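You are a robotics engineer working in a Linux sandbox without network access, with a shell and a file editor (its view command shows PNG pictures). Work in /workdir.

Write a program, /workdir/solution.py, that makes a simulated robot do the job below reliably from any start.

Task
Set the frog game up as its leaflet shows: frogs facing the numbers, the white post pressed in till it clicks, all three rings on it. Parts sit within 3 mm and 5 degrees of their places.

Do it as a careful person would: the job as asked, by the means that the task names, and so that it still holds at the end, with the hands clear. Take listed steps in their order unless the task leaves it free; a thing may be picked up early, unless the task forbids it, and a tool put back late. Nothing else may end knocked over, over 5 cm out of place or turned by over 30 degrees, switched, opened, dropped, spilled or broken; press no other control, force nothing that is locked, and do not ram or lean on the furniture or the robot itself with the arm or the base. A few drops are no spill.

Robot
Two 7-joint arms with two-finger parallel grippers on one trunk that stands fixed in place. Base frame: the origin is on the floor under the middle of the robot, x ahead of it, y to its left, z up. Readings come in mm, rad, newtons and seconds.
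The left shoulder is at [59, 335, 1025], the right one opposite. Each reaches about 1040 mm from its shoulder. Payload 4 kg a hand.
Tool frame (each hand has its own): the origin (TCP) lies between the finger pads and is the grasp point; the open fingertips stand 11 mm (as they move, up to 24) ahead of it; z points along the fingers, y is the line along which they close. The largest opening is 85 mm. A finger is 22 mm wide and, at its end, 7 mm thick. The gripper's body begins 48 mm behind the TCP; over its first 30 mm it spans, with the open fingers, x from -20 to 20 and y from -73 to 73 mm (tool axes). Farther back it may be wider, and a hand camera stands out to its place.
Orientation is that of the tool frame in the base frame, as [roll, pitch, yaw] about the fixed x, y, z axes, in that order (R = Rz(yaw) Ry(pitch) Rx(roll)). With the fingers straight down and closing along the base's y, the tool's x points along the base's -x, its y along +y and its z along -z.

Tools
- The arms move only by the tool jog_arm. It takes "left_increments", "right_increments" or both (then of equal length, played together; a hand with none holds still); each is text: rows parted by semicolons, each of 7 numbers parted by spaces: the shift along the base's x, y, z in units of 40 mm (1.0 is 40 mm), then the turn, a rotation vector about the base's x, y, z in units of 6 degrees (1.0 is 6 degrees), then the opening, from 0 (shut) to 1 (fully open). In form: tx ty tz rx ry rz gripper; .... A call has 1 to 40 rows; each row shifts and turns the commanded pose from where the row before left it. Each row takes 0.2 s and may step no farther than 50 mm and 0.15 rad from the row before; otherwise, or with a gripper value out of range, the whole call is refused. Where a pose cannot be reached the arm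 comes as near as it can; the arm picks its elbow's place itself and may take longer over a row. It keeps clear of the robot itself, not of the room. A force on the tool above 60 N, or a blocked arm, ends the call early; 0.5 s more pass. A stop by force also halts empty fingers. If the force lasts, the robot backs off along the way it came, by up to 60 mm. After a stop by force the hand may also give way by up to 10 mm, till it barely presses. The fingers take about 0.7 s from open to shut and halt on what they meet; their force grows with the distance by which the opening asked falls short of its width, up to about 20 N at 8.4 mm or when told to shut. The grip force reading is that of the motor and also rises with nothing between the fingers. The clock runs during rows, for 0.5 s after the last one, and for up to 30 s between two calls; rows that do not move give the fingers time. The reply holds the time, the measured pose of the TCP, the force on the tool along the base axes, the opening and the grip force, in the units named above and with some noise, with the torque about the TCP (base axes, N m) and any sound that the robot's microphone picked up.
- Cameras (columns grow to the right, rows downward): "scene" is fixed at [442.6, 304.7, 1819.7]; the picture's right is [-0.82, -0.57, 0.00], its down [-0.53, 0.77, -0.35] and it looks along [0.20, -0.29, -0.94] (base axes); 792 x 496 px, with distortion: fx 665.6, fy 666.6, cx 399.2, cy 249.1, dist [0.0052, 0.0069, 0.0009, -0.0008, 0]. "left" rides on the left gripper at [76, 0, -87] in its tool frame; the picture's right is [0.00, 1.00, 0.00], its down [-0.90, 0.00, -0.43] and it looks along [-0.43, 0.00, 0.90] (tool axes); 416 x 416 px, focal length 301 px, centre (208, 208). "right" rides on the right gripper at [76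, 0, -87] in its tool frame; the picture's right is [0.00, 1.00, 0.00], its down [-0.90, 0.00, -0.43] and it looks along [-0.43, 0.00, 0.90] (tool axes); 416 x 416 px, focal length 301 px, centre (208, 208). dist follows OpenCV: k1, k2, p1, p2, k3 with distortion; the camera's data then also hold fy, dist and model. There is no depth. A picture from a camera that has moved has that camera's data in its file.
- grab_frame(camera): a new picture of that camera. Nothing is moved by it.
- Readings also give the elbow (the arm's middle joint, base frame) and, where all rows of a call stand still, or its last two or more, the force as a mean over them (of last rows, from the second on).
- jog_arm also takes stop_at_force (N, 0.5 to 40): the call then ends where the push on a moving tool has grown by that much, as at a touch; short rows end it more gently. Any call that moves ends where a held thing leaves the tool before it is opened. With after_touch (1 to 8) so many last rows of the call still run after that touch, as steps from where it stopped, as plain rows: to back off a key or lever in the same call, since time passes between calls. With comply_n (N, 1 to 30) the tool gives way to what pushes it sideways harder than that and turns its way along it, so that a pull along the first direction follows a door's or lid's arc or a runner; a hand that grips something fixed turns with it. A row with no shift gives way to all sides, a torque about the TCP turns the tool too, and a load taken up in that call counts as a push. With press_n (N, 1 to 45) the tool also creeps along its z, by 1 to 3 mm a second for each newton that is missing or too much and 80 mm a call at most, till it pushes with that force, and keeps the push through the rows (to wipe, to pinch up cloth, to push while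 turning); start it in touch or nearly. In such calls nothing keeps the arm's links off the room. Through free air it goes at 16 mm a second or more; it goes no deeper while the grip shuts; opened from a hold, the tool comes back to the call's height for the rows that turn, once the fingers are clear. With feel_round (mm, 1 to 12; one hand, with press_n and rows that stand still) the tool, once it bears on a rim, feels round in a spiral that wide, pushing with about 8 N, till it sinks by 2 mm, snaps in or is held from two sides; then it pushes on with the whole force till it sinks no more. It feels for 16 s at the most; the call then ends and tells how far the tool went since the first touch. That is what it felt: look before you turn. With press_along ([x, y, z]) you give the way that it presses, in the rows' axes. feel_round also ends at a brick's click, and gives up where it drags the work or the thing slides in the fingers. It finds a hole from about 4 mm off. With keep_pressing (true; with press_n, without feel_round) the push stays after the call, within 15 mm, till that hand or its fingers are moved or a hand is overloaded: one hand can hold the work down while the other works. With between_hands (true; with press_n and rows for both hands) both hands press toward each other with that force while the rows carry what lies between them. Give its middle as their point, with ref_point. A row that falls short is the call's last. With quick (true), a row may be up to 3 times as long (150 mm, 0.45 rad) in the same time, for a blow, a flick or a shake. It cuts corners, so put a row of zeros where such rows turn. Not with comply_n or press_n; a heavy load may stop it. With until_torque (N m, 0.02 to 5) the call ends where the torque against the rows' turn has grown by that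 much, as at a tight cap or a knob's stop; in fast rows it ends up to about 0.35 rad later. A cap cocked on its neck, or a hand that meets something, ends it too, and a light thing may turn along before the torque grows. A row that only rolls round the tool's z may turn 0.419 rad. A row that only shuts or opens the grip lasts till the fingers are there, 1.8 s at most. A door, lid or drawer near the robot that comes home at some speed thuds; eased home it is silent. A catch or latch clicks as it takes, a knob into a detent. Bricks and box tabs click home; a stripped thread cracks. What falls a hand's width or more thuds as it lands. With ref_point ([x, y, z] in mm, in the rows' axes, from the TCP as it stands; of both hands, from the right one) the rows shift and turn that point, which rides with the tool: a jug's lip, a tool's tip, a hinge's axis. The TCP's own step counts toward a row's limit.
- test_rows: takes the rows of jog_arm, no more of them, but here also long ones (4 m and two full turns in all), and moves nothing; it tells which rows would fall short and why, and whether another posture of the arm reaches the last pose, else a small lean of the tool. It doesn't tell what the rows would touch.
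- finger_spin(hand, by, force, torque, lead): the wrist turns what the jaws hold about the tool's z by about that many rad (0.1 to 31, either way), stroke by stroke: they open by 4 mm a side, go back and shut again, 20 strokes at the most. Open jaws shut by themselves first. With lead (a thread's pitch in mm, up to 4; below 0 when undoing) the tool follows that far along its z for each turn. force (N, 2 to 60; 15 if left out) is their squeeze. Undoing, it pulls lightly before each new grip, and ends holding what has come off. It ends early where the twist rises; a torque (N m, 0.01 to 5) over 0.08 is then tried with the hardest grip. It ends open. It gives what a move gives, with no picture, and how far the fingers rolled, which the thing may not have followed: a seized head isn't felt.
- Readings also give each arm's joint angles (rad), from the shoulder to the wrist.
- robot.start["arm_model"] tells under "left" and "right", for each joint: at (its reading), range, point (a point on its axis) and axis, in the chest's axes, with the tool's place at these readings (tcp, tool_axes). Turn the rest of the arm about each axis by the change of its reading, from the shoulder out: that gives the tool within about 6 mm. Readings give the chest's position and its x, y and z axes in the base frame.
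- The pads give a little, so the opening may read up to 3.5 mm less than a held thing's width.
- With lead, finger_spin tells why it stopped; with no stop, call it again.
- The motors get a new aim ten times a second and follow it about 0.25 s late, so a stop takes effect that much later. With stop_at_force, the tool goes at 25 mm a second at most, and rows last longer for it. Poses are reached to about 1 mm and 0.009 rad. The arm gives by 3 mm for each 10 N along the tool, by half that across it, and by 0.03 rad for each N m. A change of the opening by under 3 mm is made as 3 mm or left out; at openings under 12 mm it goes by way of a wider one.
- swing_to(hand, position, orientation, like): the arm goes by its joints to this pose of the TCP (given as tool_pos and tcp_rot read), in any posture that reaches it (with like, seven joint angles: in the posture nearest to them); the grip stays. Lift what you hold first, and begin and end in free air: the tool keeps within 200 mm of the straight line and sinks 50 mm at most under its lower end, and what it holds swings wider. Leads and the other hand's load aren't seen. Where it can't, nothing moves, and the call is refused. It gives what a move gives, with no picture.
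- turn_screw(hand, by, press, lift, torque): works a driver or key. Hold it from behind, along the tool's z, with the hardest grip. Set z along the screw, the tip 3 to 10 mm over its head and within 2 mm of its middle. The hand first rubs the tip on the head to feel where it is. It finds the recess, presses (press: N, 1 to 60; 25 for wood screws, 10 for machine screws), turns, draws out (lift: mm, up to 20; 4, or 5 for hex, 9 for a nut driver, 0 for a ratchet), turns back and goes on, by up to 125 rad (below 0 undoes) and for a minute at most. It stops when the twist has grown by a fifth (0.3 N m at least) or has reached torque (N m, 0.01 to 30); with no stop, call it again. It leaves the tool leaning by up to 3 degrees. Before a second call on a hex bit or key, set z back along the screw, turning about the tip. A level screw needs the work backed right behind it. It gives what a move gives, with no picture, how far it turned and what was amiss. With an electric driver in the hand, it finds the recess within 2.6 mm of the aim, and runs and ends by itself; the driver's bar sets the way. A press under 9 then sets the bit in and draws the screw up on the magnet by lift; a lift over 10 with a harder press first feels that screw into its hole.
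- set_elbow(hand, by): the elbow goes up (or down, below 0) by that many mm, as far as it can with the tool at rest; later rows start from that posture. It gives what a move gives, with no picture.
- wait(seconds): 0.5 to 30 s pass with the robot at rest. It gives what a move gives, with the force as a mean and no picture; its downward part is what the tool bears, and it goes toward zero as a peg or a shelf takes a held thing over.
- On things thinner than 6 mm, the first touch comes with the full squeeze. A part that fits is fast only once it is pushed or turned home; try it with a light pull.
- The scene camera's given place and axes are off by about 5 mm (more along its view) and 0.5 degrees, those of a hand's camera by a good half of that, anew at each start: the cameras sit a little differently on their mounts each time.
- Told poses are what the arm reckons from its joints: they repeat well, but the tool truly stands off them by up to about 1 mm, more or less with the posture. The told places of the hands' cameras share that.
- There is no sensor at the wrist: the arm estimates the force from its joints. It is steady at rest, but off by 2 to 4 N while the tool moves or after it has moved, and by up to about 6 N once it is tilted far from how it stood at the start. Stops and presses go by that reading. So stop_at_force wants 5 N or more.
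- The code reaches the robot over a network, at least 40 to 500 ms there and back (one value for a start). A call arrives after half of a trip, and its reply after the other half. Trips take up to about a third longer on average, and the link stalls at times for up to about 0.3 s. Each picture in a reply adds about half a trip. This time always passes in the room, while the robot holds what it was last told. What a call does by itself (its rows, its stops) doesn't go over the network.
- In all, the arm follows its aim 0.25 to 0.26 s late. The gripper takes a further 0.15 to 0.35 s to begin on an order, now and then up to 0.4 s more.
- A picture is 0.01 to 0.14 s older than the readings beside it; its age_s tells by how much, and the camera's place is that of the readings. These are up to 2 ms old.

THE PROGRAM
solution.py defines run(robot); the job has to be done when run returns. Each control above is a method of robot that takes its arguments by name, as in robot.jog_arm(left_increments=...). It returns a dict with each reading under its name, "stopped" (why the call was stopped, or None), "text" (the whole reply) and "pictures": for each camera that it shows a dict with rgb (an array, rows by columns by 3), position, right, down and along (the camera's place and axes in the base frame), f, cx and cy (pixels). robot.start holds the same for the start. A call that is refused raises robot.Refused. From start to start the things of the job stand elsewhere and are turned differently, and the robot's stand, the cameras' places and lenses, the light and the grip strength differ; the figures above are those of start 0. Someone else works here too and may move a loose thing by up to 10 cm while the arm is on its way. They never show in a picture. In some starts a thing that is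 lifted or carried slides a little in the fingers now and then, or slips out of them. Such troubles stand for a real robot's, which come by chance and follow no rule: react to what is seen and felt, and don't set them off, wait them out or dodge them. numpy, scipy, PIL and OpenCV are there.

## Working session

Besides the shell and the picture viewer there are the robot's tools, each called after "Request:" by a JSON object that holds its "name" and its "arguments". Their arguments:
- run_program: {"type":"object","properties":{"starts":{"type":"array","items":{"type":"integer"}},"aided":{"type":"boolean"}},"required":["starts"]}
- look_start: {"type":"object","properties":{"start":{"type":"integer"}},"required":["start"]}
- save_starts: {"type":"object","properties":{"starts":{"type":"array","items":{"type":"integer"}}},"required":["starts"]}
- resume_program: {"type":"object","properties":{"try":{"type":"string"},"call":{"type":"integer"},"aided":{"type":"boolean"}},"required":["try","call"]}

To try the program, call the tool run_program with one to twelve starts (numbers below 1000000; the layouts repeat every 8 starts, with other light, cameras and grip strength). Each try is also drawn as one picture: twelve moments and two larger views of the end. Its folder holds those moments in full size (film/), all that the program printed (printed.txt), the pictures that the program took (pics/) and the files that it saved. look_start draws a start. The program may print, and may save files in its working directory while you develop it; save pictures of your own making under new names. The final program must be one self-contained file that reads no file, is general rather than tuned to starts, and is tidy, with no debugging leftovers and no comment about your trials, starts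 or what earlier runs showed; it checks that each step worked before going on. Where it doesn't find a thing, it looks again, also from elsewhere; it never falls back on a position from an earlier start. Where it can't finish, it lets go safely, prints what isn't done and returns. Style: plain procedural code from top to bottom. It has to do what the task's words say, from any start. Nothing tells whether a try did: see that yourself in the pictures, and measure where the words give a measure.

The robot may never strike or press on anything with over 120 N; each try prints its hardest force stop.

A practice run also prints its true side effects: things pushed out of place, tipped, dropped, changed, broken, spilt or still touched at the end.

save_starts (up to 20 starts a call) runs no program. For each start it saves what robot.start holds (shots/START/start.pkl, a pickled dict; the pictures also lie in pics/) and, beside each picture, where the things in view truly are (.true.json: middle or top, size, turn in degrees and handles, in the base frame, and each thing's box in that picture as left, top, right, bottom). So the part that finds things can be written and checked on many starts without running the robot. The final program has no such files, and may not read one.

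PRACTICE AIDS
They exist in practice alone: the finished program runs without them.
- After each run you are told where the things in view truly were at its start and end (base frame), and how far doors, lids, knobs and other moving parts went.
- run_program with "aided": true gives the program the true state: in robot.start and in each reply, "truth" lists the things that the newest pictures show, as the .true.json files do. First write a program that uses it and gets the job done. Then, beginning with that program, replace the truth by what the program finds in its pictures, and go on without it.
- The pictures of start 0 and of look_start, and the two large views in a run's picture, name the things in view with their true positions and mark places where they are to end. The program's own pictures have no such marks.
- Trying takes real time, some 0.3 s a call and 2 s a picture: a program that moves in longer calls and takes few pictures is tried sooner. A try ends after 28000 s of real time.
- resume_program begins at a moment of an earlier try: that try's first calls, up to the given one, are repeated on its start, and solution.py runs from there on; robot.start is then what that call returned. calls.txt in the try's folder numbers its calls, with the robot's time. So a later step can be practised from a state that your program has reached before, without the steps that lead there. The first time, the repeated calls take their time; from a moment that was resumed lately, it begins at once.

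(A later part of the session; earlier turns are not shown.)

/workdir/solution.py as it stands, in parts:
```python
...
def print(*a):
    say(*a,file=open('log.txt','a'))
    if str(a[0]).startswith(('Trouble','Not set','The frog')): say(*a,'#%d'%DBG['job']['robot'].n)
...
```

Request:
{"name": "run_program", "arguments": {"starts": [80,81,82,83,85,86]}}

```text
start 80: the program ran to its end; ended at 505 s after 166 calls; force stops 0; side effects: none; picture: runs/039_start80/film.png
truly, at the start (base frame, mm): frog game box middle [739.0, -10.0, 786.0], turned -85.0 degrees; red back board middle [719.0, -281.0, 804.0], turned -86.0 degrees; blue side board middle [666.0, -265.0, 791.0], turned -86.0 degrees; brass bridge middle [539.0, -161.0, 761.0], turned -116.0 degrees; blue side board middle [614.0, -269.0, 791.0], turned -86.0 degrees; brass bridge middle [673.0, -435.0, 761.0], turned -55.0 degrees; big brass frog middle [755.0, 268.0, 772.0], turned -59.0 degrees; small brass frog middle [746.0, 349.0, 763.0], turned -65.0 degrees; small brass frog middle [744.0, 158.0, 763.0], turned -100.0 degrees; paddle spinner middle [553.0, 141.0, 755.0], turned -110.0 degrees; throwing ring middle [686.0, 356.0, 744.0], turned -78.0 degrees; throwing ring middle [659.0, 258.0, 744.0], turned -94.0 degrees; throwing ring middle [589.0, 54.0, 744.0], turned -71.0 degrees; white ring post middle [633.0, -367.0, 775.0], turned -86.0 degrees; board holder middle [667.0, -285.0, 750.0], turned -86.0 degrees
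truly, at the end (base frame, mm): frog game box middle [698.0, -22.0, 786.0], turned -110.0 degrees; red back board middle [784.0, -52.0, 852.0], turned -110.0 degrees; blue side board middle [746.0, 68.0, 839.0], turned -20.0 degrees; brass bridge middle [539.0, -161.0, 761.0], turned -116.0 degrees; blue side board middle [680.0, -121.0, 839.0], turned -20.0 degrees; brass bridge middle [673.0, -435.0, 761.0], turned -55.0 degrees; big brass frog middle [755.0, 268.0, 772.0], turned -59.0 degrees; small brass frog middle [746.0, 349.0, 763.0], turned -65.0 degrees; small brass frog middle [744.0, 158.0, 763.0], turned -100.0 degrees; paddle spinner middle [553.0, 141.0, 755.0], turned -110.0 degrees; throwing ring middle [686.0, 356.0, 744.0], turned -78.0 degrees; throwing ring middle [659.0, 258.0, 744.0], turned -94.0 degrees; throwing ring middle [589.0, 54.0, 744.0], turned -71.0 degrees; white ring post middle [633.0, -367.0, 775.0], turned -86.0 degrees; brass roof knob middle [640.0, -540.0, 752.0], turned -90.0 degrees; board holder middle [668.0, -285.0, 750.0], turned -86.0 degrees
BIAS red board [-0.02 -1.52 0.00]
BIAS blue board 1 [0.60 -1.45 0.00]
BIAS blue board 2 [-0.20 -1.81 0.00]
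  mend [0.19 -3.03 5.57 -5.55 -0.99 0.07] -> [-0.20 -0.61 -0.00]
Trouble: the blue board 2 did not go into its seat. #128
Not set up: the post's click #166

start 81: the program ran to its end; ended at 453 s after 147 calls; force stops 0; side effects: none; picture: runs/039_start81/film.png
truly, at the start (base frame, mm): frog game box middle [719.0, -15.0, 786.0], turned -69.0 degrees; red back board middle [745.0, -269.0, 804.0], turned -69.0 degrees; blue side board middle [690.0, -269.0, 791.0], turned -69.0 degrees; brass bridge middle [547.0, -154.0, 761.0], turned -99.0 degrees; blue side board middle [641.0, -288.0, 791.0], turned -69.0 degrees; brass bridge middle [545.0, -353.0, 761.0], turned -74.0 degrees; big brass frog middle [782.0, 205.0, 772.0], turned -90.0 degrees; small brass frog middle [764.0, 274.0, 763.0], turned -80.0 degrees; small brass frog middle [711.0, 158.0, 763.0], turned -99.0 degrees; paddle spinner middle [632.0, 358.0, 755.0], turned -100.0 degrees; throwing ring middle [710.0, 297.0, 744.0], turned -72.0 degrees; throwing ring middle [638.0, 274.0, 744.0], turned -128.0 degrees; throwing ring middle [563.0, 193.0, 744.0], turned -76.0 degrees; white ring post middle [688.0, -377.0, 775.0], turned -69.0 degrees; board holder middle [697.0, -288.0, 750.0], turned -69.0 degrees
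truly, at the end (base frame, mm): frog game box middle [719.0, -15.0, 786.0], turned -69.0 degrees; red back board middle [804.0, 18.0, 852.0], turned -69.0 degrees; blue side board middle [697.0, 84.0, 839.0], turned 21.0 degrees; brass bridge middle [547.0, -154.0, 761.0], turned -99.0 degrees; blue side board middle [771.0, -102.0, 839.0], turned 21.0 degrees; brass bridge middle [545.0, -353.0, 761.0], turned -74.0 degrees; big brass frog middle [782.0, 205.0, 772.0], turned -90.0 degrees; small brass frog middle [764.0, 274.0, 763.0], turned -80.0 degrees; small brass frog middle [711.0, 158.0, 763.0], turned -99.0 degrees; paddle spinner middle [632.0, 358.0, 755.0], turned -100.0 degrees; throwing ring middle [710.0, 297.0, 744.0], turned -72.0 degrees; throwing ring middle [638.0, 274.0, 744.0], turned -128.0 degrees; throwing ring middle [563.0, 193.0, 744.0], turned -76.0 degrees; white ring post middle [688.0, -377.0, 775.0], turned -69.0 degrees; brass roof knob middle [640.0, -540.0, 752.0], turned -90.0 degrees; board holder middle [697.0, -288.0, 750.0], turned -69.0 degrees
BIAS red board [-0.35 -2.18 0.00]
  mend [0.31 -7.70 5.74 -3.87 0.27 -0.03] -> [-0.35 -0.98 0.00]
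Trouble: the red board did not go into its seat. #56
BIAS blue board 1 [-0.47 1.51 0.00]
BIAS blue board 2 [0.50 1.39 0.00]
Not set up: the post's click #147

start 82: the program ran to its end; ended at 443 s after 140 calls; force stops 0; side effects: none; picture: runs/039_start82/film.png
truly, at the start (base frame, mm): frog game box middle [739.0, -3.0, 786.0], turned -83.0 degrees; red back board middle [763.0, -293.0, 804.0], turned -90.0 degrees; blue side board middle [711.0, -273.0, 791.0], turned -90.0 degrees; brass bridge middle [537.0, -134.0, 761.0], turned -73.0 degrees; blue side board middle [659.0, -274.0, 791.0], turned -90.0 degrees; brass bridge middle [584.0, -386.0, 761.0], turned -75.0 degrees; big brass frog middle [726.0, 239.0, 772.0], turned -91.0 degrees; small brass frog middle [766.0, 323.0, 763.0], turned -95.0 degrees; small brass frog middle [830.0, 187.0, 763.0], turned -65.0 degrees; paddle spinner middle [528.0, 221.0, 755.0], turned -91.0 degrees; throwing ring middle [592.0, 315.0, 744.0], turned -88.0 degrees; throwing ring middle [635.0, 267.0, 744.0], turned -82.0 degrees; throwing ring middle [603.0, 175.0, 744.0], turned -62.0 degrees; white ring post middle [671.0, -373.0, 775.0], turned -90.0 degrees
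truly, at the end (base frame, mm): frog game box middle [696.0, -18.0, 786.0], turned -109.0 degrees; red back board middle [782.0, -47.0, 852.0], turned -109.0 degrees; blue side board middle [679.0, -117.0, 839.0], turned -19.0 degrees; brass bridge middle [537.0, -134.0, 761.0], turned -73.0 degrees; blue side board middle [743.0, 72.0, 839.0], turned -19.0 degrees; brass bridge middle [584.0, -386.0, 761.0], turned -75.0 degrees; big brass frog middle [726.0, 239.0, 772.0], turned -91.0 degrees; small brass frog middle [766.0, 323.0, 763.0], turned -95.0 degrees; small brass frog middle [830.0, 187.0, 763.0], turned -65.0 degrees; paddle spinner middle [528.0, 221.0, 755.0], turned -91.0 degrees; throwing ring middle [592.0, 315.0, 744.0], turned -88.0 degrees; throwing ring middle [635.0, 267.0, 744.0], turned -82.0 degrees; throwing ring middle [603.0, 175.0, 744.0], turned -62.0 degrees; white ring post middle [671.0, -373.0, 775.0], turned -90.0 degrees; brass roof knob middle [640.0, -540.0, 752.0], turned -90.0 degrees; board holder middle [711.0, -293.0, 750.0], turned -90.0 degrees
BIAS red board [0.28 1.89 0.00]
BIAS blue board 1 [0.48 1.68 0.00]
BIAS blue board 2 [-0.09 1.22 0.00]
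Not set up: the post's click #140

start 83: the program ran to its end; ended at 465 s after 141 calls; force stops 0; side effects: none; picture: runs/039_start83/film.png
truly, at the start (base frame, mm): frog game box middle [740.0, -11.0, 786.0], turned -95.0 degrees; red back board middle [722.0, -279.0, 804.0], turned -80.0 degrees; blue side board middle [667.0, -268.0, 791.0], turned -80.0 degrees; brass bridge middle [539.0, -203.0, 761.0], turned -115.0 degrees; blue side board middle [616.0, -277.0, 791.0], turned -80.0 degrees; brass bridge middle [542.0, -357.0, 761.0], turned -96.0 degrees; big brass frog middle [720.0, 248.0, 772.0], turned -52.0 degrees; small brass frog middle [783.0, 371.0, 763.0], turned -76.0 degrees; small brass frog middle [703.0, 155.0, 763.0], turned -112.0 degrees; paddle spinner middle [550.0, 237.0, 755.0], turned -79.0 degrees; throwing ring middle [678.0, 358.0, 744.0], turned -97.0 degrees; throwing ring middle [547.0, 172.0, 744.0], turned -84.0 degrees; throwing ring middle [581.0, 88.0, 744.0], turned -52.0 degrees; white ring post middle [645.0, -374.0, 775.0], turned -80.0 degrees; board holder middle [671.0, -288.0, 750.0], turned -80.0 degrees
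truly, at the end (base frame, mm): frog game box middle [696.0, -27.0, 786.0], turned -111.0 degrees; red back board middle [781.0, -60.0, 852.0], turned -111.0 degrees; blue side board middle [748.0, 60.0, 839.0], turned -21.0 degrees; brass bridge middle [539.0, -203.0, 761.0], turned -115.0 degrees; blue side board middle [676.0, -126.0, 839.0], turned -21.0 degrees; brass bridge middle [542.0, -357.0, 761.0], turned -96.0 degrees; big brass frog middle [720.0, 248.0, 772.0], turned -52.0 degrees; small brass frog middle [783.0, 371.0, 763.0], turned -76.0 degrees; small brass frog middle [703.0, 155.0, 763.0], turned -112.0 degrees; paddle spinner middle [550.0, 237.0, 755.0], turned -79.0 degrees; throwing ring middle [678.0, 358.0, 744.0], turned -97.0 degrees; throwing ring middle [547.0, 172.0, 744.0], turned -84.0 degrees; throwing ring middle [581.0, 88.0, 744.0], turned -52.0 degrees; white ring post middle [645.0, -374.0, 775.0], turned -80.0 degrees; brass roof knob middle [640.0, -540.0, 752.0], turned -90.0 degrees; board holder middle [670.0, -288.0, 750.0], turned -80.0 degrees
BIAS red board [-0.02 -1.46 0.00]
BIAS blue board 1 [0.25 1.85 0.00]
BIAS blue board 2 [0.28 1.38 0.00]
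Not set up: the post's click #141

start 85: the program ran to its end; ended at 598 s after 180 calls; force stops 0; side effects: none; picture: runs/039_start85/film.png
truly, at the start (base frame, mm): frog game box middle [745.0, -21.0, 786.0], turned -73.0 degrees; red back board middle [764.0, -278.0, 804.0], turned -67.0 degrees; blue side board middle [708.0, -280.0, 791.0], turned -67.0 degrees; brass bridge middle [569.0, -227.0, 761.0], turned -93.0 degrees; blue side board middle [660.0, -300.0, 791.0], turned -67.0 degrees; brass bridge middle [526.0, -309.0, 761.0], turned -103.0 degrees; big brass frog middle [747.0, 260.0, 772.0], turned -70.0 degrees; small brass frog middle [727.0, 367.0, 763.0], turned -78.0 degrees; small brass frog middle [738.0, 163.0, 763.0], turned -61.0 degrees; paddle spinner middle [662.0, 223.0, 755.0], turned -80.0 degrees; throwing ring middle [671.0, 386.0, 744.0], turned -74.0 degrees; throwing ring middle [646.0, 292.0, 744.0], turned -109.0 degrees; throwing ring middle [549.0, 170.0, 744.0], turned -69.0 degrees; white ring post middle [710.0, -388.0, 775.0], turned -67.0 degrees
truly, at the end (base frame, mm): frog game box middle [745.0, -21.0, 786.0], turned -73.0 degrees; red back board middle [832.0, 4.0, 852.0], turned -73.0 degrees; blue side board middle [732.0, 80.0, 839.0], turned 16.0 degrees; brass bridge middle [569.0, -227.0, 761.0], turned -93.0 degrees; blue side board middle [789.0, -112.0, 839.0], turned 17.0 degrees; brass bridge middle [526.0, -309.0, 761.0], turned -103.0 degrees; big brass frog middle [747.0, 260.0, 772.0], turned -70.0 degrees; small brass frog middle [727.0, 367.0, 763.0], turned -78.0 degrees; small brass frog middle [738.0, 163.0, 763.0], turned -61.0 degrees; paddle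 spinner middle [662.0, 223.0, 755.0], turned -80.0 degrees; throwing ring middle [671.0, 386.0, 744.0], turned -74.0 degrees; throwing ring middle [646.0, 292.0, 744.0], turned -109.0 degrees; throwing ring middle [549.0, 170.0, 744.0], turned -69.0 degrees; white ring post middle [710.0, -388.0, 775.0], turned -67.0 degrees; brass roof knob middle [640.0, -540.0, 752.0], turned -90.0 degrees; board holder middle [716.0, -298.0, 750.0], turned -67.0 degrees
BIAS red board [-0.07 -1.59 0.00]
  mend [0.02 -0.89 4.97 -3.32 0.58 0.20] -> [-0.07 -0.49 0.00]
Trouble: the red board did not go into its seat. #58
BIAS blue board 1 [0.23 -1.55 0.00]
  mend [-0.71 -6.03 5.58 -5.74 -0.41 -0.14] -> [0.23 -0.35 0.00]
Trouble: the blue board 1 did not go into its seat. #112
BIAS blue board 2 [-0.22 2.17 0.00]
Not set up: the post's click #180

start 86: the program ran to its end; ended at 423 s after 136 calls; force stops 0; side effects: none; picture: runs/039_start86/film.png
truly, at the start (base frame, mm): frog game box middle [739.0, -33.0, 786.0], turned -70.0 degrees; red back board middle [791.0, -358.0, 804.0], turned -123.0 degrees; blue side board middle [758.0, -313.0, 791.0], turned -123.0 degrees; brass bridge middle [551.0, -183.0, 761.0], turned -114.0 degrees; blue side board middle [714.0, -285.0, 791.0], turned -123.0 degrees; brass bridge middle [600.0, -260.0, 761.0], turned -123.0 degrees; big brass frog middle [741.0, 254.0, 772.0], turned -104.0 degrees; small brass frog middle [696.0, 344.0, 763.0], turned -72.0 degrees; small brass frog middle [758.0, 148.0, 763.0], turned -87.0 degrees; paddle spinner middle [615.0, 208.0, 755.0], turned -98.0 degrees; throwing ring middle [608.0, 309.0, 744.0], turned -68.0 degrees; throwing ring middle [707.0, 157.0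, 744.0], turned -77.0 degrees; throwing ring middle [565.0, 91.0, 744.0], turned -114.0 degrees; white ring post middle [670.0, -376.0, 775.0], turned -123.0 degrees; board holder middle [747.0, -330.0, 750.0], turned -123.0 degrees
truly, at the end (base frame, mm): frog game box middle [694.0, -32.0, 786.0], turned -96.0 degrees; red back board middle [785.0, -41.0, 852.0], turned -96.0 degrees; blue side board middle [699.0, -133.0, 839.0], turned -6.0 degrees; brass bridge middle [551.0, -183.0, 761.0], turned -114.0 degrees; blue side board middle [720.0, 66.0, 839.0], turned -6.0 degrees; brass bridge middle [600.0, -260.0, 761.0], turned -123.0 degrees; big brass frog middle [741.0, 254.0, 772.0], turned -104.0 degrees; small brass frog middle [696.0, 344.0, 763.0], turned -72.0 degrees; small brass frog middle [758.0, 148.0, 763.0], turned -87.0 degrees; paddle spinner middle [615.0, 208.0, 755.0], turned -98.0 degrees; throwing ring middle [608.0, 309.0, 744.0], turned -68.0 degrees; throwing ring middle [707.0, 157.0, 744.0], turned -77.0 degrees; throwing ring middle [565.0, 91.0, 744.0], turned -114.0 degrees; white ring post middle [670.0, -376.0, 775.0], turned -123.0 degrees; brass roof knob middle [640.0, -540.0, 752.0], turned -90.0 degrees; short lantern candle middle [625.0, -620.0, 771.0], turned -90.0 degrees
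BIAS red board [0.55 -1.79 0.00]
BIAS blue board 1 [-0.54 1.99 0.00]
BIAS blue board 2 [0.16 1.35 0.00]
Not set up: the post's click #136
```

```bash
cd /workdir; cat src/*.py > solution.py; cp -r src bak/src_040; diff bak/solution_038.py solution.py; python -m pyflakes solution.py 2>&1 | head; awk 'length>100' solution.py | head; python -c "import ast;ast.parse(open('solution.py').read());print('ok')"
```

```text
1708c1708
<     job["way"] = dict(way, end=inv(job["poses"]["box"]) @ way["end"])
---
>     job["way"] = dict(way, end=inv(job["poses"]["box"]) @ way["end"], aside=np.zeros(3))
1806a1807,1812
> def mend_aim(job, name, seat):
>     """A board that has caught its slot's end with one corner is next aimed toward the other."""
>     rise = difference(job["poses"]["box"] @ seat, job["poses"][name])[3]
>     job["way"]["aside"] -= np.clip(rise / 3, -1.2, 1.2) * seat[:3, 1]
> 
> 
1809,1810c1815,1816
<     name = job["held"][hand][0]
<     cameras = bring_over(job, hand, seat, facts(name)["entry"])
---
>     name, aim = job["held"][hand][0], shifted(seat, job["way"]["aside"])
>     cameras = bring_over(job, hand, aim, facts(name)["entry"])
1813c1819
<     press_home(job, hand, seat)
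---
>     press_home(job, hand, aim)
1816a1823,1824
>         if "board" in name:
>             mend_aim(job, name, seat)
python3.13: No module named pyflakes
ok
```

Request:
{"name": "run_program", "arguments": {"starts": [87,88,89,90,91,92,93,94,95,96,97,98]}}

```text
start 87: the program ran to its end; ended at 1032 s after 419 calls; force stops 0; side effects: none; picture: runs/040_start87/film.png
truly, at the start (base frame, mm): frog game box middle [768.0, -8.0, 786.0], turned -91.0 degrees; red back board middle [768.0, -321.0, 804.0], turned -80.0 degrees; blue side board middle [713.0, -310.0, 791.0], turned -80.0 degrees; brass bridge middle [573.0, -211.0, 761.0], turned -121.0 degrees; blue side board middle [662.0, -319.0, 791.0], turned -80.0 degrees; brass bridge middle [547.0, -382.0, 761.0], turned -67.0 degrees; big brass frog middle [779.0, 273.0, 772.0], turned -78.0 degrees; small brass frog middle [716.0, 391.0, 763.0], turned -85.0 degrees; small brass frog middle [613.0, 47.0, 763.0], turned -62.0 degrees; paddle spinner middle [636.0, 202.0, 755.0], turned -70.0 degrees; throwing ring middle [652.0, 382.0, 744.0], turned -76.0 degrees; throwing ring middle [697.0, 245.0, 744.0], turned -55.0 degrees; throwing ring middle [555.0, 191.0, 744.0], turned -66.0 degrees; white ring post middle [691.0, -416.0, 775.0], turned -80.0 degrees
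truly, at the end (base frame, mm): frog game box middle [736.0, -39.0, 786.0], turned -106.0 degrees; red back board middle [823.0, -64.0, 852.0], turned -106.0 degrees; blue side board middle [778.0, 53.0, 839.0], turned -16.0 degrees; brass bridge middle [733.0, 26.0, 816.0], turned -106.0 degrees; blue side board middle [723.0, -139.0, 839.0], turned -16.0 degrees; brass bridge middle [699.0, -91.0, 816.0], turned 74.0 degrees; big brass frog middle [780.0, -52.0, 836.0], turned -106.0 degrees; small brass frog middle [800.0, 3.0, 827.0], turned -106.0 degrees; small brass frog middle [768.0, -109.0, 827.0], turned -106.0 degrees; paddle spinner middle [715.0, -34.0, 824.0], turned -106.0 degrees; throwing ring middle [637.0, -107.0, 817.0], turned -81.0 degrees; throwing ring middle [637.0, -107.0, 808.0], turned -58.0 degrees; throwing ring middle [636.0, -107.0, 826.0], turned -60.0 degrees; white ring post middle [636.0, -106.0, 822.0], turned -83.0 degrees; brass roof knob middle [640.0, -540.0, 752.0], turned -90.0 degrees; board holder middle [717.0, -330.0, 750.0], turned -80.0 degrees
The frog game is set up.

start 88: the program ran to its end; ended at 1534 s after 565 calls; force stops 0; side effects: none; picture: runs/040_start88/film.png
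truly, at the start (base frame, mm): frog game box middle [739.0, -10.0, 786.0], turned -85.0 degrees; red back board middle [719.0, -281.0, 804.0], turned -86.0 degrees; blue side board middle [666.0, -265.0, 791.0], turned -86.0 degrees; brass bridge middle [539.0, -161.0, 761.0], turned -116.0 degrees; blue side board middle [614.0, -269.0, 791.0], turned -86.0 degrees; brass bridge middle [673.0, -435.0, 761.0], turned -55.0 degrees; big brass frog middle [755.0, 268.0, 772.0], turned -59.0 degrees; small brass frog middle [746.0, 349.0, 763.0], turned -65.0 degrees; small brass frog middle [744.0, 158.0, 763.0], turned -100.0 degrees; paddle spinner middle [553.0, 141.0, 755.0], turned -110.0 degrees; throwing ring middle [686.0, 356.0, 744.0], turned -78.0 degrees; throwing ring middle [659.0, 258.0, 744.0], turned -94.0 degrees; throwing ring middle [589.0, 54.0, 744.0], turned -71.0 degrees; white ring post middle [633.0, -367.0, 775.0], turned -86.0 degrees; board holder middle [667.0, -285.0, 750.0], turned -86.0 degrees
truly, at the end (base frame, mm): frog game box middle [695.0, -23.0, 786.0], turned -110.0 degrees; red back board middle [781.0, -54.0, 852.0], turned -110.0 degrees; blue side board middle [745.0, 66.0, 839.0], turned -20.0 degrees; brass bridge middle [697.0, 42.0, 816.0], turned -110.0 degrees; blue side board middle [676.0, -122.0, 839.0], turned -20.0 degrees; brass bridge middle [654.0, -73.0, 816.0], turned 70.0 degrees; big brass frog middle [738.0, -39.0, 836.0], turned -110.0 degrees; small brass frog middle [762.0, 14.0, 827.0], turned -110.0 degrees; small brass frog middle [723.0, -95.0, 827.0], turned -110.0 degrees; paddle spinner middle [676.0, -16.0, 824.0], turned -110.0 degrees; throwing ring middle [592.0, -84.0, 808.0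], turned -71.0 degrees; throwing ring middle [592.0, -84.0, 817.0], turned -87.0 degrees; throwing ring middle [592.0, -84.0, 826.0], turned -62.0 degrees; white ring post middle [591.0, -83.0, 822.0], turned -83.0 degrees; brass roof knob middle [640.0, -540.0, 752.0], turned -90.0 degrees; board holder middle [667.0, -285.0, 750.0], turned -86.0 degrees
Trouble: the small frog 2 slipped out of the fingers.
Trouble: the left hand did not get through (stopped in row 11 (left hand): the held thing left the tool; the commanded pose is now the measured one).
Trouble: the small frog 2 slipped out of the fingers.
Trouble: the red board slipped out of the fingers.
Trouble: the ring 1 slipped out of the fingers.
The frog game is set up.

start 89: the program ran to its end; ended at 1106 s after 455 calls; force stops 0; side effects: none; picture: runs/040_start89/film.png
truly, at the start (base frame, mm): frog game box middle [719.0, -15.0, 786.0], turned -69.0 degrees; red back board middle [745.0, -269.0, 804.0], turned -69.0 degrees; blue side board middle [690.0, -269.0, 791.0], turned -69.0 degrees; brass bridge middle [547.0, -154.0, 761.0], turned -99.0 degrees; blue side board middle [641.0, -288.0, 791.0], turned -69.0 degrees; brass bridge middle [545.0, -353.0, 761.0], turned -74.0 degrees; big brass frog middle [782.0, 205.0, 772.0], turned -90.0 degrees; small brass frog middle [764.0, 274.0, 763.0], turned -80.0 degrees; small brass frog middle [711.0, 158.0, 763.0], turned -99.0 degrees; paddle spinner middle [632.0, 358.0, 755.0], turned -100.0 degrees; throwing ring middle [710.0, 297.0, 744.0], turned -72.0 degrees; throwing ring middle [638.0, 274.0, 744.0], turned -128.0 degrees; throwing ring middle [563.0, 193.0, 744.0], turned -76.0 degrees; white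 ring post middle [688.0, -377.0, 775.0], turned -69.0 degrees; board holder middle [697.0, -288.0, 750.0], turned -69.0 degrees
truly, at the end (base frame, mm): frog game box middle [677.0, -30.0, 786.0], turned -79.0 degrees; red back board middle [766.0, -13.0, 852.0], turned -79.0 degrees; blue side board middle [674.0, 71.0, 839.0], turned 11.0 degrees; brass bridge middle [645.0, 26.0, 816.0], turned -79.0 degrees; blue side board middle [712.0, -125.0, 839.0], turned 11.0 degrees; brass bridge middle [668.0, -95.0, 816.0], turned -79.0 degrees; big brass frog middle [722.0, -22.0, 836.0], turned -79.0 degrees; small brass frog middle [738.0, -78.0, 827.0], turned -79.0 degrees; small brass frog middle [715.0, 36.0, 827.0], turned -78.0 degrees; paddle spinner middle [657.0, -35.0, 824.0], turned -79.0 degrees; throwing ring middle [620.0, -137.0, 817.0], turned -84.0 degrees; throwing ring middle [619.0, -136.0, 808.0], turned -133.0 degrees; throwing ring middle [619.0, -136.0, 826.0], turned 165.0 degrees; white ring post middle [619.0, -135.0, 822.0], turned -76.0 degrees; brass roof knob middle [640.0, -540.0, 752.0], turned -90.0 degrees; board holder middle [696.0, -288.0, 750.0], turned -69.0 degrees
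Trouble: the ring 3 is not where it was.
Trouble: the ring 1 slipped out of the fingers.
The frog game is set up.

start 90: the program ran to its end; ended at 949 s after 401 calls; force stops 0; side effects: none; picture: runs/040_start90/film.png
truly, at the start (base frame, mm): frog game box middle [739.0, -4.0, 786.0], turned -83.0 degrees; red back board middle [763.0, -293.0, 804.0], turned -90.0 degrees; blue side board middle [711.0, -274.0, 791.0], turned -90.0 degrees; brass bridge middle [537.0, -134.0, 761.0], turned -73.0 degrees; blue side board middle [659.0, -274.0, 791.0], turned -90.0 degrees; brass bridge middle [584.0, -387.0, 761.0], turned -75.0 degrees; big brass frog middle [727.0, 239.0, 772.0], turned -91.0 degrees; small brass frog middle [766.0, 322.0, 763.0], turned -95.0 degrees; small brass frog middle [830.0, 187.0, 763.0], turned -65.0 degrees; paddle spinner middle [528.0, 221.0, 755.0], turned -91.0 degrees; throwing ring middle [592.0, 315.0, 744.0], turned -88.0 degrees; throwing ring middle [636.0, 267.0, 744.0], turned -82.0 degrees; throwing ring middle [603.0, 175.0, 744.0], turned -62.0 degrees; white ring post middle [671.0, -374.0, 775.0], turned -90.0 degrees; board holder middle [711.0, -294.0, 750.0], turned -90.0 degrees
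truly, at the end (base frame, mm): frog game box middle [696.0, -1.0, 786.0], turned -108.0 degrees; red back board middle [782.0, -29.0, 852.0], turned -108.0 degrees; blue side board middle [681.0, -100.0, 839.0], turned -18.0 degrees; brass bridge middle [695.0, 64.0, 816.0], turned -108.0 degrees; blue side board middle [742.0, 90.0, 839.0], turned -18.0 degrees; brass bridge middle [657.0, -52.0, 816.0], turned -108.0 degrees; big brass frog middle [740.0, -14.0, 836.0], turned -108.0 degrees; small brass frog middle [726.0, -71.0, 827.0], turned -108.0 degrees; small brass frog middle [761.0, 39.0, 827.0], turned -108.0 degrees; paddle spinner middle [676.0, 6.0, 824.0], turned -108.0 degrees; throwing ring middle [594.0, -65.0, 826.0], turned -98.0 degrees; throwing ring middle [595.0, -65.0, 808.0], turned -85.0 degrees; throwing ring middle [595.0, -65.0, 817.0], turned -63.0 degrees; white ring post middle [594.0, -64.0, 822.0], turned -91.0 degrees; brass roof knob middle [640.0, -540.0, 752.0], turned -90.0 degrees; board holder middle [712.0, -294.0, 750.0], turned -90.0 degrees
The frog game is set up.

start 91: the program ran to its end; ended at 1114 s after 417 calls; force stops 0; side effects: none; picture: runs/040_start91/film.png
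truly, at the start (base frame, mm): frog game box middle [740.0, -11.0, 786.0], turned -95.0 degrees; red back board middle [722.0, -279.0, 804.0], turned -80.0 degrees; blue side board middle [667.0, -268.0, 791.0], turned -80.0 degrees; brass bridge middle [539.0, -203.0, 761.0], turned -115.0 degrees; blue side board middle [616.0, -277.0, 791.0], turned -80.0 degrees; brass bridge middle [542.0, -357.0, 761.0], turned -96.0 degrees; big brass frog middle [720.0, 248.0, 772.0], turned -52.0 degrees; small brass frog middle [783.0, 371.0, 763.0], turned -76.0 degrees; small brass frog middle [703.0, 155.0, 763.0], turned -112.0 degrees; paddle spinner middle [550.0, 237.0, 755.0], turned -79.0 degrees; throwing ring middle [678.0, 358.0, 744.0], turned -97.0 degrees; throwing ring middle [547.0, 172.0, 744.0], turned -84.0 degrees; throwing ring middle [581.0, 88.0, 744.0], turned -52.0 degrees; white ring post middle [645.0, -374.0, 775.0], turned -80.0 degrees; board holder middle [671.0, -288.0, 750.0], turned -80.0 degrees
truly, at the end (base frame, mm): frog game box middle [691.0, -32.0, 786.0], turned -108.0 degrees; red back board middle [777.0, -60.0, 852.0], turned -108.0 degrees; blue side board middle [737.0, 59.0, 839.0], turned -18.0 degrees; brass bridge middle [690.0, 33.0, 816.0], turned -108.0 degrees; blue side board middle [675.0, -131.0, 839.0], turned -18.0 degrees; brass bridge middle [652.0, -83.0, 816.0], turned -108.0 degrees; big brass frog middle [734.0, -46.0, 836.0], turned -109.0 degrees; small brass frog middle [720.0, -102.0, 827.0], turned -108.0 degrees; small brass frog middle [756.0, 7.0, 827.0], turned -108.0 degrees; paddle spinner middle [671.0, -25.0, 824.0], turned -108.0 degrees; throwing ring middle [589.0, -95.0, 808.0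], turned -101.0 degrees; throwing ring middle [589.0, -95.0, 826.0], turned -77.0 degrees; throwing ring middle [589.0, -96.0, 817.0], turned -52.0 degrees; white ring post middle [589.0, -95.0, 822.0], turned -78.0 degrees; brass roof knob middle [640.0, -540.0, 752.0], turned -90.0 degrees; board holder middle [670.0, -288.0, 750.0], turned -80.0 degrees
Trouble: the box is not where it was.
The frog game is set up.

start 92: the program ran to its end; ended at 973 s after 398 calls; force stops 0; side effects: none; picture: runs/040_start92/film.png
truly, at the start (base frame, mm): frog game box middle [737.0, -10.0, 786.0], turned -89.0 degrees; red back board middle [746.0, -278.0, 804.0], turned -105.0 degrees; blue side board middle [702.0, -245.0, 791.0], turned -105.0 degrees; brass bridge middle [559.0, -220.0, 761.0], turned -71.0 degrees; blue side board middle [651.0, -231.0, 791.0], turned -105.0 degrees; brass bridge middle [537.0, -330.0, 761.0], turned -111.0 degrees; big brass frog middle [720.0, 247.0, 772.0], turned -103.0 degrees; small brass frog middle [777.0, 374.0, 763.0], turned -102.0 degrees; small brass frog middle [710.0, 172.0, 763.0], turned -94.0 degrees; paddle spinner middle [602.0, 208.0, 755.0], turned -82.0 degrees; throwing ring middle [621.0, 345.0, 744.0], turned -107.0 degrees; throwing ring middle [617.0, 271.0, 744.0], turned -103.0 degrees; throwing ring middle [525.0, 80.0, 744.0], turned -96.0 degrees; white ring post middle [636.0, -330.0, 775.0], turned -105.0 degrees; board holder middle [696.0, -264.0, 750.0], turned -105.0 degrees
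truly, at the end (base frame, mm): frog game box middle [694.0, -24.0, 786.0], turned -104.0 degrees; red back board middle [782.0, -47.0, 852.0], turned -104.0 degrees; blue side board middle [685.0, -125.0, 839.0], turned -14.0 degrees; brass bridge middle [658.0, -77.0, 816.0], turned -104.0 degrees; blue side board middle [735.0, 69.0, 839.0], turned -14.0 degrees; brass bridge middle [689.0, 41.0, 816.0], turned -104.0 degrees; big brass frog middle [739.0, -35.0, 836.0], turned -105.0 degrees; small brass frog middle [728.0, -93.0, 827.0], turned -103.0 degrees; small brass frog middle [757.0, 20.0, 827.0], turned -104.0 degrees; paddle spinner middle [674.0, -19.0, 824.0], turned -104.0 degrees; throwing ring middle [597.0, -95.0, 817.0], turned -109.0 degrees; throwing ring middle [598.0, -93.0, 808.0], turned -96.0 degrees; throwing ring middle [596.0, -93.0, 826.0], turned -107.0 degrees; white ring post middle [597.0, -94.0, 822.0], turned -106.0 degrees; brass roof knob middle [640.0, -540.0, 752.0], turned -90.0 degrees; board holder middle [694.0, -262.0, 750.0], turned -104.0 degrees
The frog game is set up.

start 93: the program ran to its end; ended at 1063 s after 394 calls; force stops 0; side effects: none; picture: runs/040_start93/film.png
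truly, at the start (base frame, mm): frog game box middle [745.0, -21.0, 786.0], turned -73.0 degrees; red back board middle [764.0, -278.0, 804.0], turned -67.0 degrees; blue side board middle [708.0, -280.0, 791.0], turned -67.0 degrees; brass bridge middle [569.0, -227.0, 761.0], turned -93.0 degrees; blue side board middle [660.0, -300.0, 791.0], turned -67.0 degrees; brass bridge middle [526.0, -309.0, 761.0], turned -103.0 degrees; big brass frog middle [747.0, 261.0, 772.0], turned -70.0 degrees; small brass frog middle [727.0, 367.0, 763.0], turned -78.0 degrees; small brass frog middle [738.0, 163.0, 763.0], turned -61.0 degrees; paddle spinner middle [662.0, 223.0, 755.0], turned -80.0 degrees; throwing ring middle [671.0, 386.0, 744.0], turned -74.0 degrees; throwing ring middle [646.0, 292.0, 744.0], turned -109.0 degrees; throwing ring middle [549.0, 170.0, 744.0], turned -69.0 degrees; white ring post middle [711.0, -387.0, 775.0], turned -67.0 degrees; board holder middle [716.0, -298.0, 750.0], turned -67.0 degrees
truly, at the end (base frame, mm): frog game box middle [705.0, -35.0, 786.0], turned -78.0 degrees; red back board middle [794.0, -16.0, 852.0], turned -78.0 degrees; blue side board middle [700.0, 67.0, 839.0], turned 12.0 degrees; brass bridge middle [672.0, 21.0, 816.0], turned -78.0 degrees; blue side board middle [741.0, -129.0, 839.0], turned 12.0 degrees; brass bridge middle [697.0, -99.0, 816.0], turned -79.0 degrees; big brass frog middle [750.0, -25.0, 836.0], turned -78.0 degrees; small brass frog middle [766.0, -82.0, 827.0], turned -79.0 degrees; small brass frog middle [742.0, 32.0, 827.0], turned -78.0 degrees; paddle spinner middle [684.0, -39.0, 824.0], turned -78.0 degrees; throwing ring middle [649.0, -142.0, 808.0], turned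 -82.0 degrees; throwing ring middle [648.0, -142.0, 817.0], turned -93.0 degrees; throwing ring middle [648.0, -140.0, 826.0], turned -100.0 degrees; white ring post middle [648.0, -140.0, 822.0], turned -81.0 degrees; brass roof knob middle [640.0, -540.0, 752.0], turned -90.0 degrees; board holder middle [716.0, -298.0, 750.0], turned -67.0 degrees
The frog game is set up.

start 94: the program ran to its end; ended at 957 s after 393 calls; force stops 0; side effects: none; picture: runs/040_start94/film.png
truly, at the start (base frame, mm): frog game box middle [739.0, -33.0, 786.0], turned -70.0 degrees; red back board middle [791.0, -358.0, 804.0], turned -123.0 degrees; blue side board middle [758.0, -313.0, 791.0], turned -123.0 degrees; brass bridge middle [551.0, -183.0, 761.0], turned -114.0 degrees; blue side board middle [714.0, -285.0, 791.0], turned -123.0 degrees; brass bridge middle [600.0, -260.0, 761.0], turned -123.0 degrees; big brass frog middle [741.0, 254.0, 772.0], turned -104.0 degrees; small brass frog middle [696.0, 344.0, 763.0], turned -72.0 degrees; small brass frog middle [758.0, 148.0, 763.0], turned -87.0 degrees; paddle spinner middle [615.0, 208.0, 755.0], turned -98.0 degrees; throwing ring middle [608.0, 309.0, 744.0], turned -68.0 degrees; throwing ring middle [707.0, 157.0, 744.0], turned -77.0 degrees; throwing ring middle [565.0, 91.0, 744.0], turned -114.0 degrees; white ring post middle [670.0, -376.0, 775.0], turned -123.0 degrees; short lantern candle middle [625.0, -620.0, 771.0], turned -90.0 degrees; brass roof knob middle [640.0, -540.0, 752.0], turned -90.0 degrees
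truly, at the end (base frame, mm): frog game box middle [694.0, -46.0, 786.0], turned -96.0 degrees; red back board middle [785.0, -55.0, 852.0], turned -96.0 degrees; blue side board middle [700.0, -147.0, 839.0], turned -6.0 degrees; brass bridge middle [667.0, -105.0, 816.0], turned -96.0 degrees; blue side board middle [720.0, 52.0, 839.0], turned -6.0 degrees; brass bridge middle [680.0, 17.0, 816.0], turned -96.0 degrees; big brass frog middle [740.0, -51.0, 836.0], turned -96.0 degrees; small brass frog middle [750.0, 7.0, 827.0], turned -95.0 degrees; small brass frog middle [738.0, -109.0, 827.0], turned -96.0 degrees; paddle spinner middle [673.0, -45.0, 824.0], turned -96.0 degrees; throwing ring middle [608.0, -131.0, 817.0], turned -64.0 degrees; throwing ring middle [609.0, -132.0, 808.0], turned -82.0 degrees; throwing ring middle [610.0, -131.0, 826.0], turned -133.0 degrees; white ring post middle [608.0, -130.0, 822.0], turned -130.0 degrees; brass roof knob middle [640.0, -540.0, 752.0], turned -90.0 degrees; short lantern candle middle [625.0, -620.0, 771.0], turned -90.0 degrees
The frog game is set up.

start 95: the program ran to its end; ended at 1531 s after 531 calls; force stops 0; side effects: none; picture: runs/040_start95/film.png
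truly, at the start (base frame, mm): frog game box middle [768.0, -8.0, 786.0], turned -91.0 degrees; red back board middle [768.0, -321.0, 804.0], turned -80.0 degrees; blue side board middle [713.0, -310.0, 791.0], turned -80.0 degrees; brass bridge middle [573.0, -211.0, 761.0], turned -121.0 degrees; blue side board middle [662.0, -319.0, 791.0], turned -80.0 degrees; brass bridge middle [547.0, -382.0, 761.0], turned -67.0 degrees; big brass frog middle [779.0, 273.0, 772.0], turned -78.0 degrees; small brass frog middle [716.0, 391.0, 763.0], turned -85.0 degrees; small brass frog middle [613.0, 47.0, 763.0], turned -62.0 degrees; paddle spinner middle [636.0, 202.0, 755.0], turned -70.0 degrees; throwing ring middle [652.0, 382.0, 744.0], turned -76.0 degrees; throwing ring middle [697.0, 245.0, 744.0], turned -55.0 degrees; throwing ring middle [555.0, 191.0, 744.0], turned -66.0 degrees; white ring post middle [691.0, -416.0, 775.0], turned -80.0 degrees
truly, at the end (base frame, mm): frog game box middle [735.0, -37.0, 786.0], turned -107.0 degrees; red back board middle [822.0, -63.0, 852.0], turned -106.0 degrees; blue side board middle [779.0, 54.0, 839.0], turned -16.0 degrees; brass bridge middle [733.0, 28.0, 816.0], turned -107.0 degrees; blue side board middle [722.0, -137.0, 839.0], turned -16.0 degrees; brass bridge middle [698.0, -90.0, 816.0], turned -107.0 degrees; big brass frog middle [779.0, -50.0, 836.0], turned -107.0 degrees; small brass frog middle [800.0, 4.0, 827.0], turned -106.0 degrees; small brass frog middle [767.0, -107.0, 827.0], turned -106.0 degrees; paddle spinner middle [715.0, -31.0, 824.0], turned -106.0 degrees; throwing ring middle [636.0, -104.0, 817.0], turned -83.0 degrees; throwing ring middle [636.0, -105.0, 808.0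], turned -61.0 degrees; throwing ring middle [635.0, -104.0, 826.0], turned -51.0 degrees; white ring post middle [635.0, -103.0, 822.0], turned -70.0 degrees; brass roof knob middle [640.0, -540.0, 752.0], turned -90.0 degrees; board holder middle [716.0, -329.0, 750.0], turned -80.0 degrees
Trouble: the big frog is not where it was.
Trouble: the bridge 1 slipped out of the fingers.
Trouble: the bridge 1 slipped out of the fingers.
The frog game is set up.

start 96: the program ran to its end; ended at 973 s after 398 calls; force stops 0; side effects: none; picture: runs/040_start96/film.png
truly, at the start (base frame, mm): frog game box middle [739.0, -10.0, 786.0], turned -85.0 degrees; red back board middle [719.0, -281.0, 804.0], turned -86.0 degrees; blue side board middle [666.0, -265.0, 791.0], turned -86.0 degrees; brass bridge middle [539.0, -161.0, 761.0], turned -116.0 degrees; blue side board middle [614.0, -269.0, 791.0], turned -86.0 degrees; brass bridge middle [673.0, -435.0, 761.0], turned -55.0 degrees; big brass frog middle [755.0, 268.0, 772.0], turned -59.0 degrees; small brass frog middle [746.0, 349.0, 763.0], turned -65.0 degrees; small brass frog middle [744.0, 158.0, 763.0], turned -100.0 degrees; paddle spinner middle [553.0, 141.0, 755.0], turned -110.0 degrees; throwing ring middle [686.0, 356.0, 744.0], turned -78.0 degrees; throwing ring middle [659.0, 258.0, 744.0], turned -94.0 degrees; throwing ring middle [589.0, 54.0, 744.0], turned -71.0 degrees; white ring post middle [633.0, -367.0, 775.0], turned -86.0 degrees; board holder middle [667.0, -285.0, 750.0], turned -86.0 degrees
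truly, at the end (base frame, mm): frog game box middle [697.0, -23.0, 786.0], turned -110.0 degrees; red back board middle [783.0, -53.0, 852.0], turned -110.0 degrees; blue side board middle [746.0, 66.0, 839.0], turned -20.0 degrees; brass bridge middle [699.0, 42.0, 816.0], turned -110.0 degrees; blue side board middle [679.0, -122.0, 839.0], turned -20.0 degrees; brass bridge middle [657.0, -74.0, 816.0], turned 70.0 degrees; big brass frog middle [740.0, -39.0, 836.0], turned -109.0 degrees; small brass frog middle [764.0, 14.0, 827.0], turned -109.0 degrees; small brass frog middle [725.0, -94.0, 827.0], turned -109.0 degrees; paddle spinner middle [678.0, -16.0, 824.0], turned -110.0 degrees; throwing ring middle [595.0, -85.0, 808.0], turned -84.0 degrees; throwing ring middle [594.0, -84.0, 817.0], turned -101.0 degrees; throwing ring middle [595.0, -84.0, 826.0], turned -76.0 degrees; white ring post middle [594.0, -84.0, 822.0], turned -92.0 degrees; brass roof knob middle [640.0, -540.0, 752.0], turned -90.0 degrees; board holder middle [668.0, -285.0, 750.0], turned -86.0 degrees
The frog game is set up.

start 97: the program ran to its end; ended at 2695 s after 826 calls; force stops 0; side effects: none; picture: runs/040_start97/film.png
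truly, at the start (base frame, mm): frog game box middle [719.0, -15.0, 786.0], turned -69.0 degrees; red back board middle [745.0, -269.0, 804.0], turned -69.0 degrees; blue side board middle [690.0, -269.0, 791.0], turned -69.0 degrees; brass bridge middle [547.0, -154.0, 761.0], turned -99.0 degrees; blue side board middle [641.0, -288.0, 791.0], turned -69.0 degrees; brass bridge middle [545.0, -353.0, 761.0], turned -74.0 degrees; big brass frog middle [782.0, 205.0, 772.0], turned -90.0 degrees; small brass frog middle [764.0, 274.0, 763.0], turned -80.0 degrees; small brass frog middle [711.0, 158.0, 763.0], turned -99.0 degrees; paddle spinner middle [632.0, 358.0, 755.0], turned -100.0 degrees; throwing ring middle [710.0, 297.0, 744.0], turned -72.0 degrees; throwing ring middle [638.0, 274.0, 744.0], turned -128.0 degrees; throwing ring middle [563.0, 193.0, 744.0], turned -76.0 degrees; white ring post middle [688.0, -377.0, 775.0], turned -69.0 degrees
truly, at the end (base frame, mm): frog game box middle [674.0, -29.0, 786.0], turned -79.0 degrees; red back board middle [764.0, -11.0, 852.0], turned -79.0 degrees; blue side board middle [671.0, 72.0, 839.0], turned 11.0 degrees; brass bridge middle [642.0, 27.0, 816.0], turned -78.0 degrees; blue side board middle [710.0, -124.0, 839.0], turned 12.0 degrees; brass bridge middle [666.0, -93.0, 816.0], turned -79.0 degrees; big brass frog middle [719.0, -20.0, 836.0], turned -78.0 degrees; small brass frog middle [735.0, -76.0, 827.0], turned -78.0 degrees; small brass frog middle [712.0, 38.0, 827.0], turned -78.0 degrees; paddle spinner middle [654.0, -34.0, 824.0], turned 101.0 degrees; throwing ring middle [618.0, -135.0, 808.0], turned -69.0 degrees; throwing ring middle [618.0, -135.0, 817.0], turned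 -106.0 degrees; throwing ring middle [617.0, -135.0, 826.0], turned -106.0 degrees; white ring post middle [617.0, -134.0, 822.0], turned -73.0 degrees; brass roof knob middle [640.0, -540.0, 752.0], turned -90.0 degrees; board holder middle [697.0, -288.0, 750.0], turned -69.0 degrees
Trouble: the spinner slipped out of the fingers.
Trouble: no loose spinner is to be seen.
Trouble: no loose ring is to be seen.
The frog game is set up.

start 98: the program ran to its end; ended at 945 s after 398 calls; force stops 0; side effects: none; picture: runs/040_start98/film.png
truly, at the start (base frame, mm): frog game box middle [739.0, -4.0, 786.0], turned -83.0 degrees; red back board middle [763.0, -293.0, 804.0], turned -90.0 degrees; blue side board middle [711.0, -274.0, 791.0], turned -90.0 degrees; brass bridge middle [537.0, -134.0, 761.0], turned -73.0 degrees; blue side board middle [659.0, -274.0, 791.0], turned -90.0 degrees; brass bridge middle [584.0, -387.0, 761.0], turned -75.0 degrees; big brass frog middle [727.0, 239.0, 772.0], turned -91.0 degrees; small brass frog middle [766.0, 322.0, 763.0], turned -95.0 degrees; small brass frog middle [830.0, 187.0, 763.0], turned -65.0 degrees; paddle spinner middle [528.0, 221.0, 755.0], turned -91.0 degrees; throwing ring middle [592.0, 315.0, 744.0], turned -88.0 degrees; throwing ring middle [636.0, 267.0, 744.0], turned -82.0 degrees; throwing ring middle [603.0, 175.0, 744.0], turned -62.0 degrees; white ring post middle [671.0, -374.0, 775.0], turned -90.0 degrees; board holder middle [711.0, -294.0, 750.0], turned -90.0 degrees
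truly, at the end (base frame, mm): frog game box middle [698.0, -1.0, 786.0], turned -108.0 degrees; red back board middle [784.0, -29.0, 852.0], turned -108.0 degrees; blue side board middle [682.0, -101.0, 839.0], turned -18.0 degrees; brass bridge middle [697.0, 64.0, 816.0], turned -108.0 degrees; blue side board middle [745.0, 89.0, 839.0], turned -18.0 degrees; brass bridge middle [659.0, -53.0, 816.0], turned -108.0 degrees; big brass frog middle [741.0, -15.0, 836.0], turned -108.0 degrees; small brass frog middle [727.0, -72.0, 827.0], turned -108.0 degrees; small brass frog middle [764.0, 38.0, 827.0], turned -109.0 degrees; paddle spinner middle [678.0, 7.0, 824.0], turned -108.0 degrees; throwing ring middle [595.0, -64.0, 826.0], turned -92.0 degrees; throwing ring middle [596.0, -65.0, 808.0], turned -89.0 degrees; throwing ring middle [595.0, -65.0, 817.0], turned -56.0 degrees; white ring post middle [596.0, -64.0, 822.0], turned -84.0 degrees; brass roof knob middle [640.0, -540.0, 752.0], turned -90.0 degrees; board holder middle [711.0, -294.0, 750.0], turned -90.0 degrees
The frog game is set up.
```

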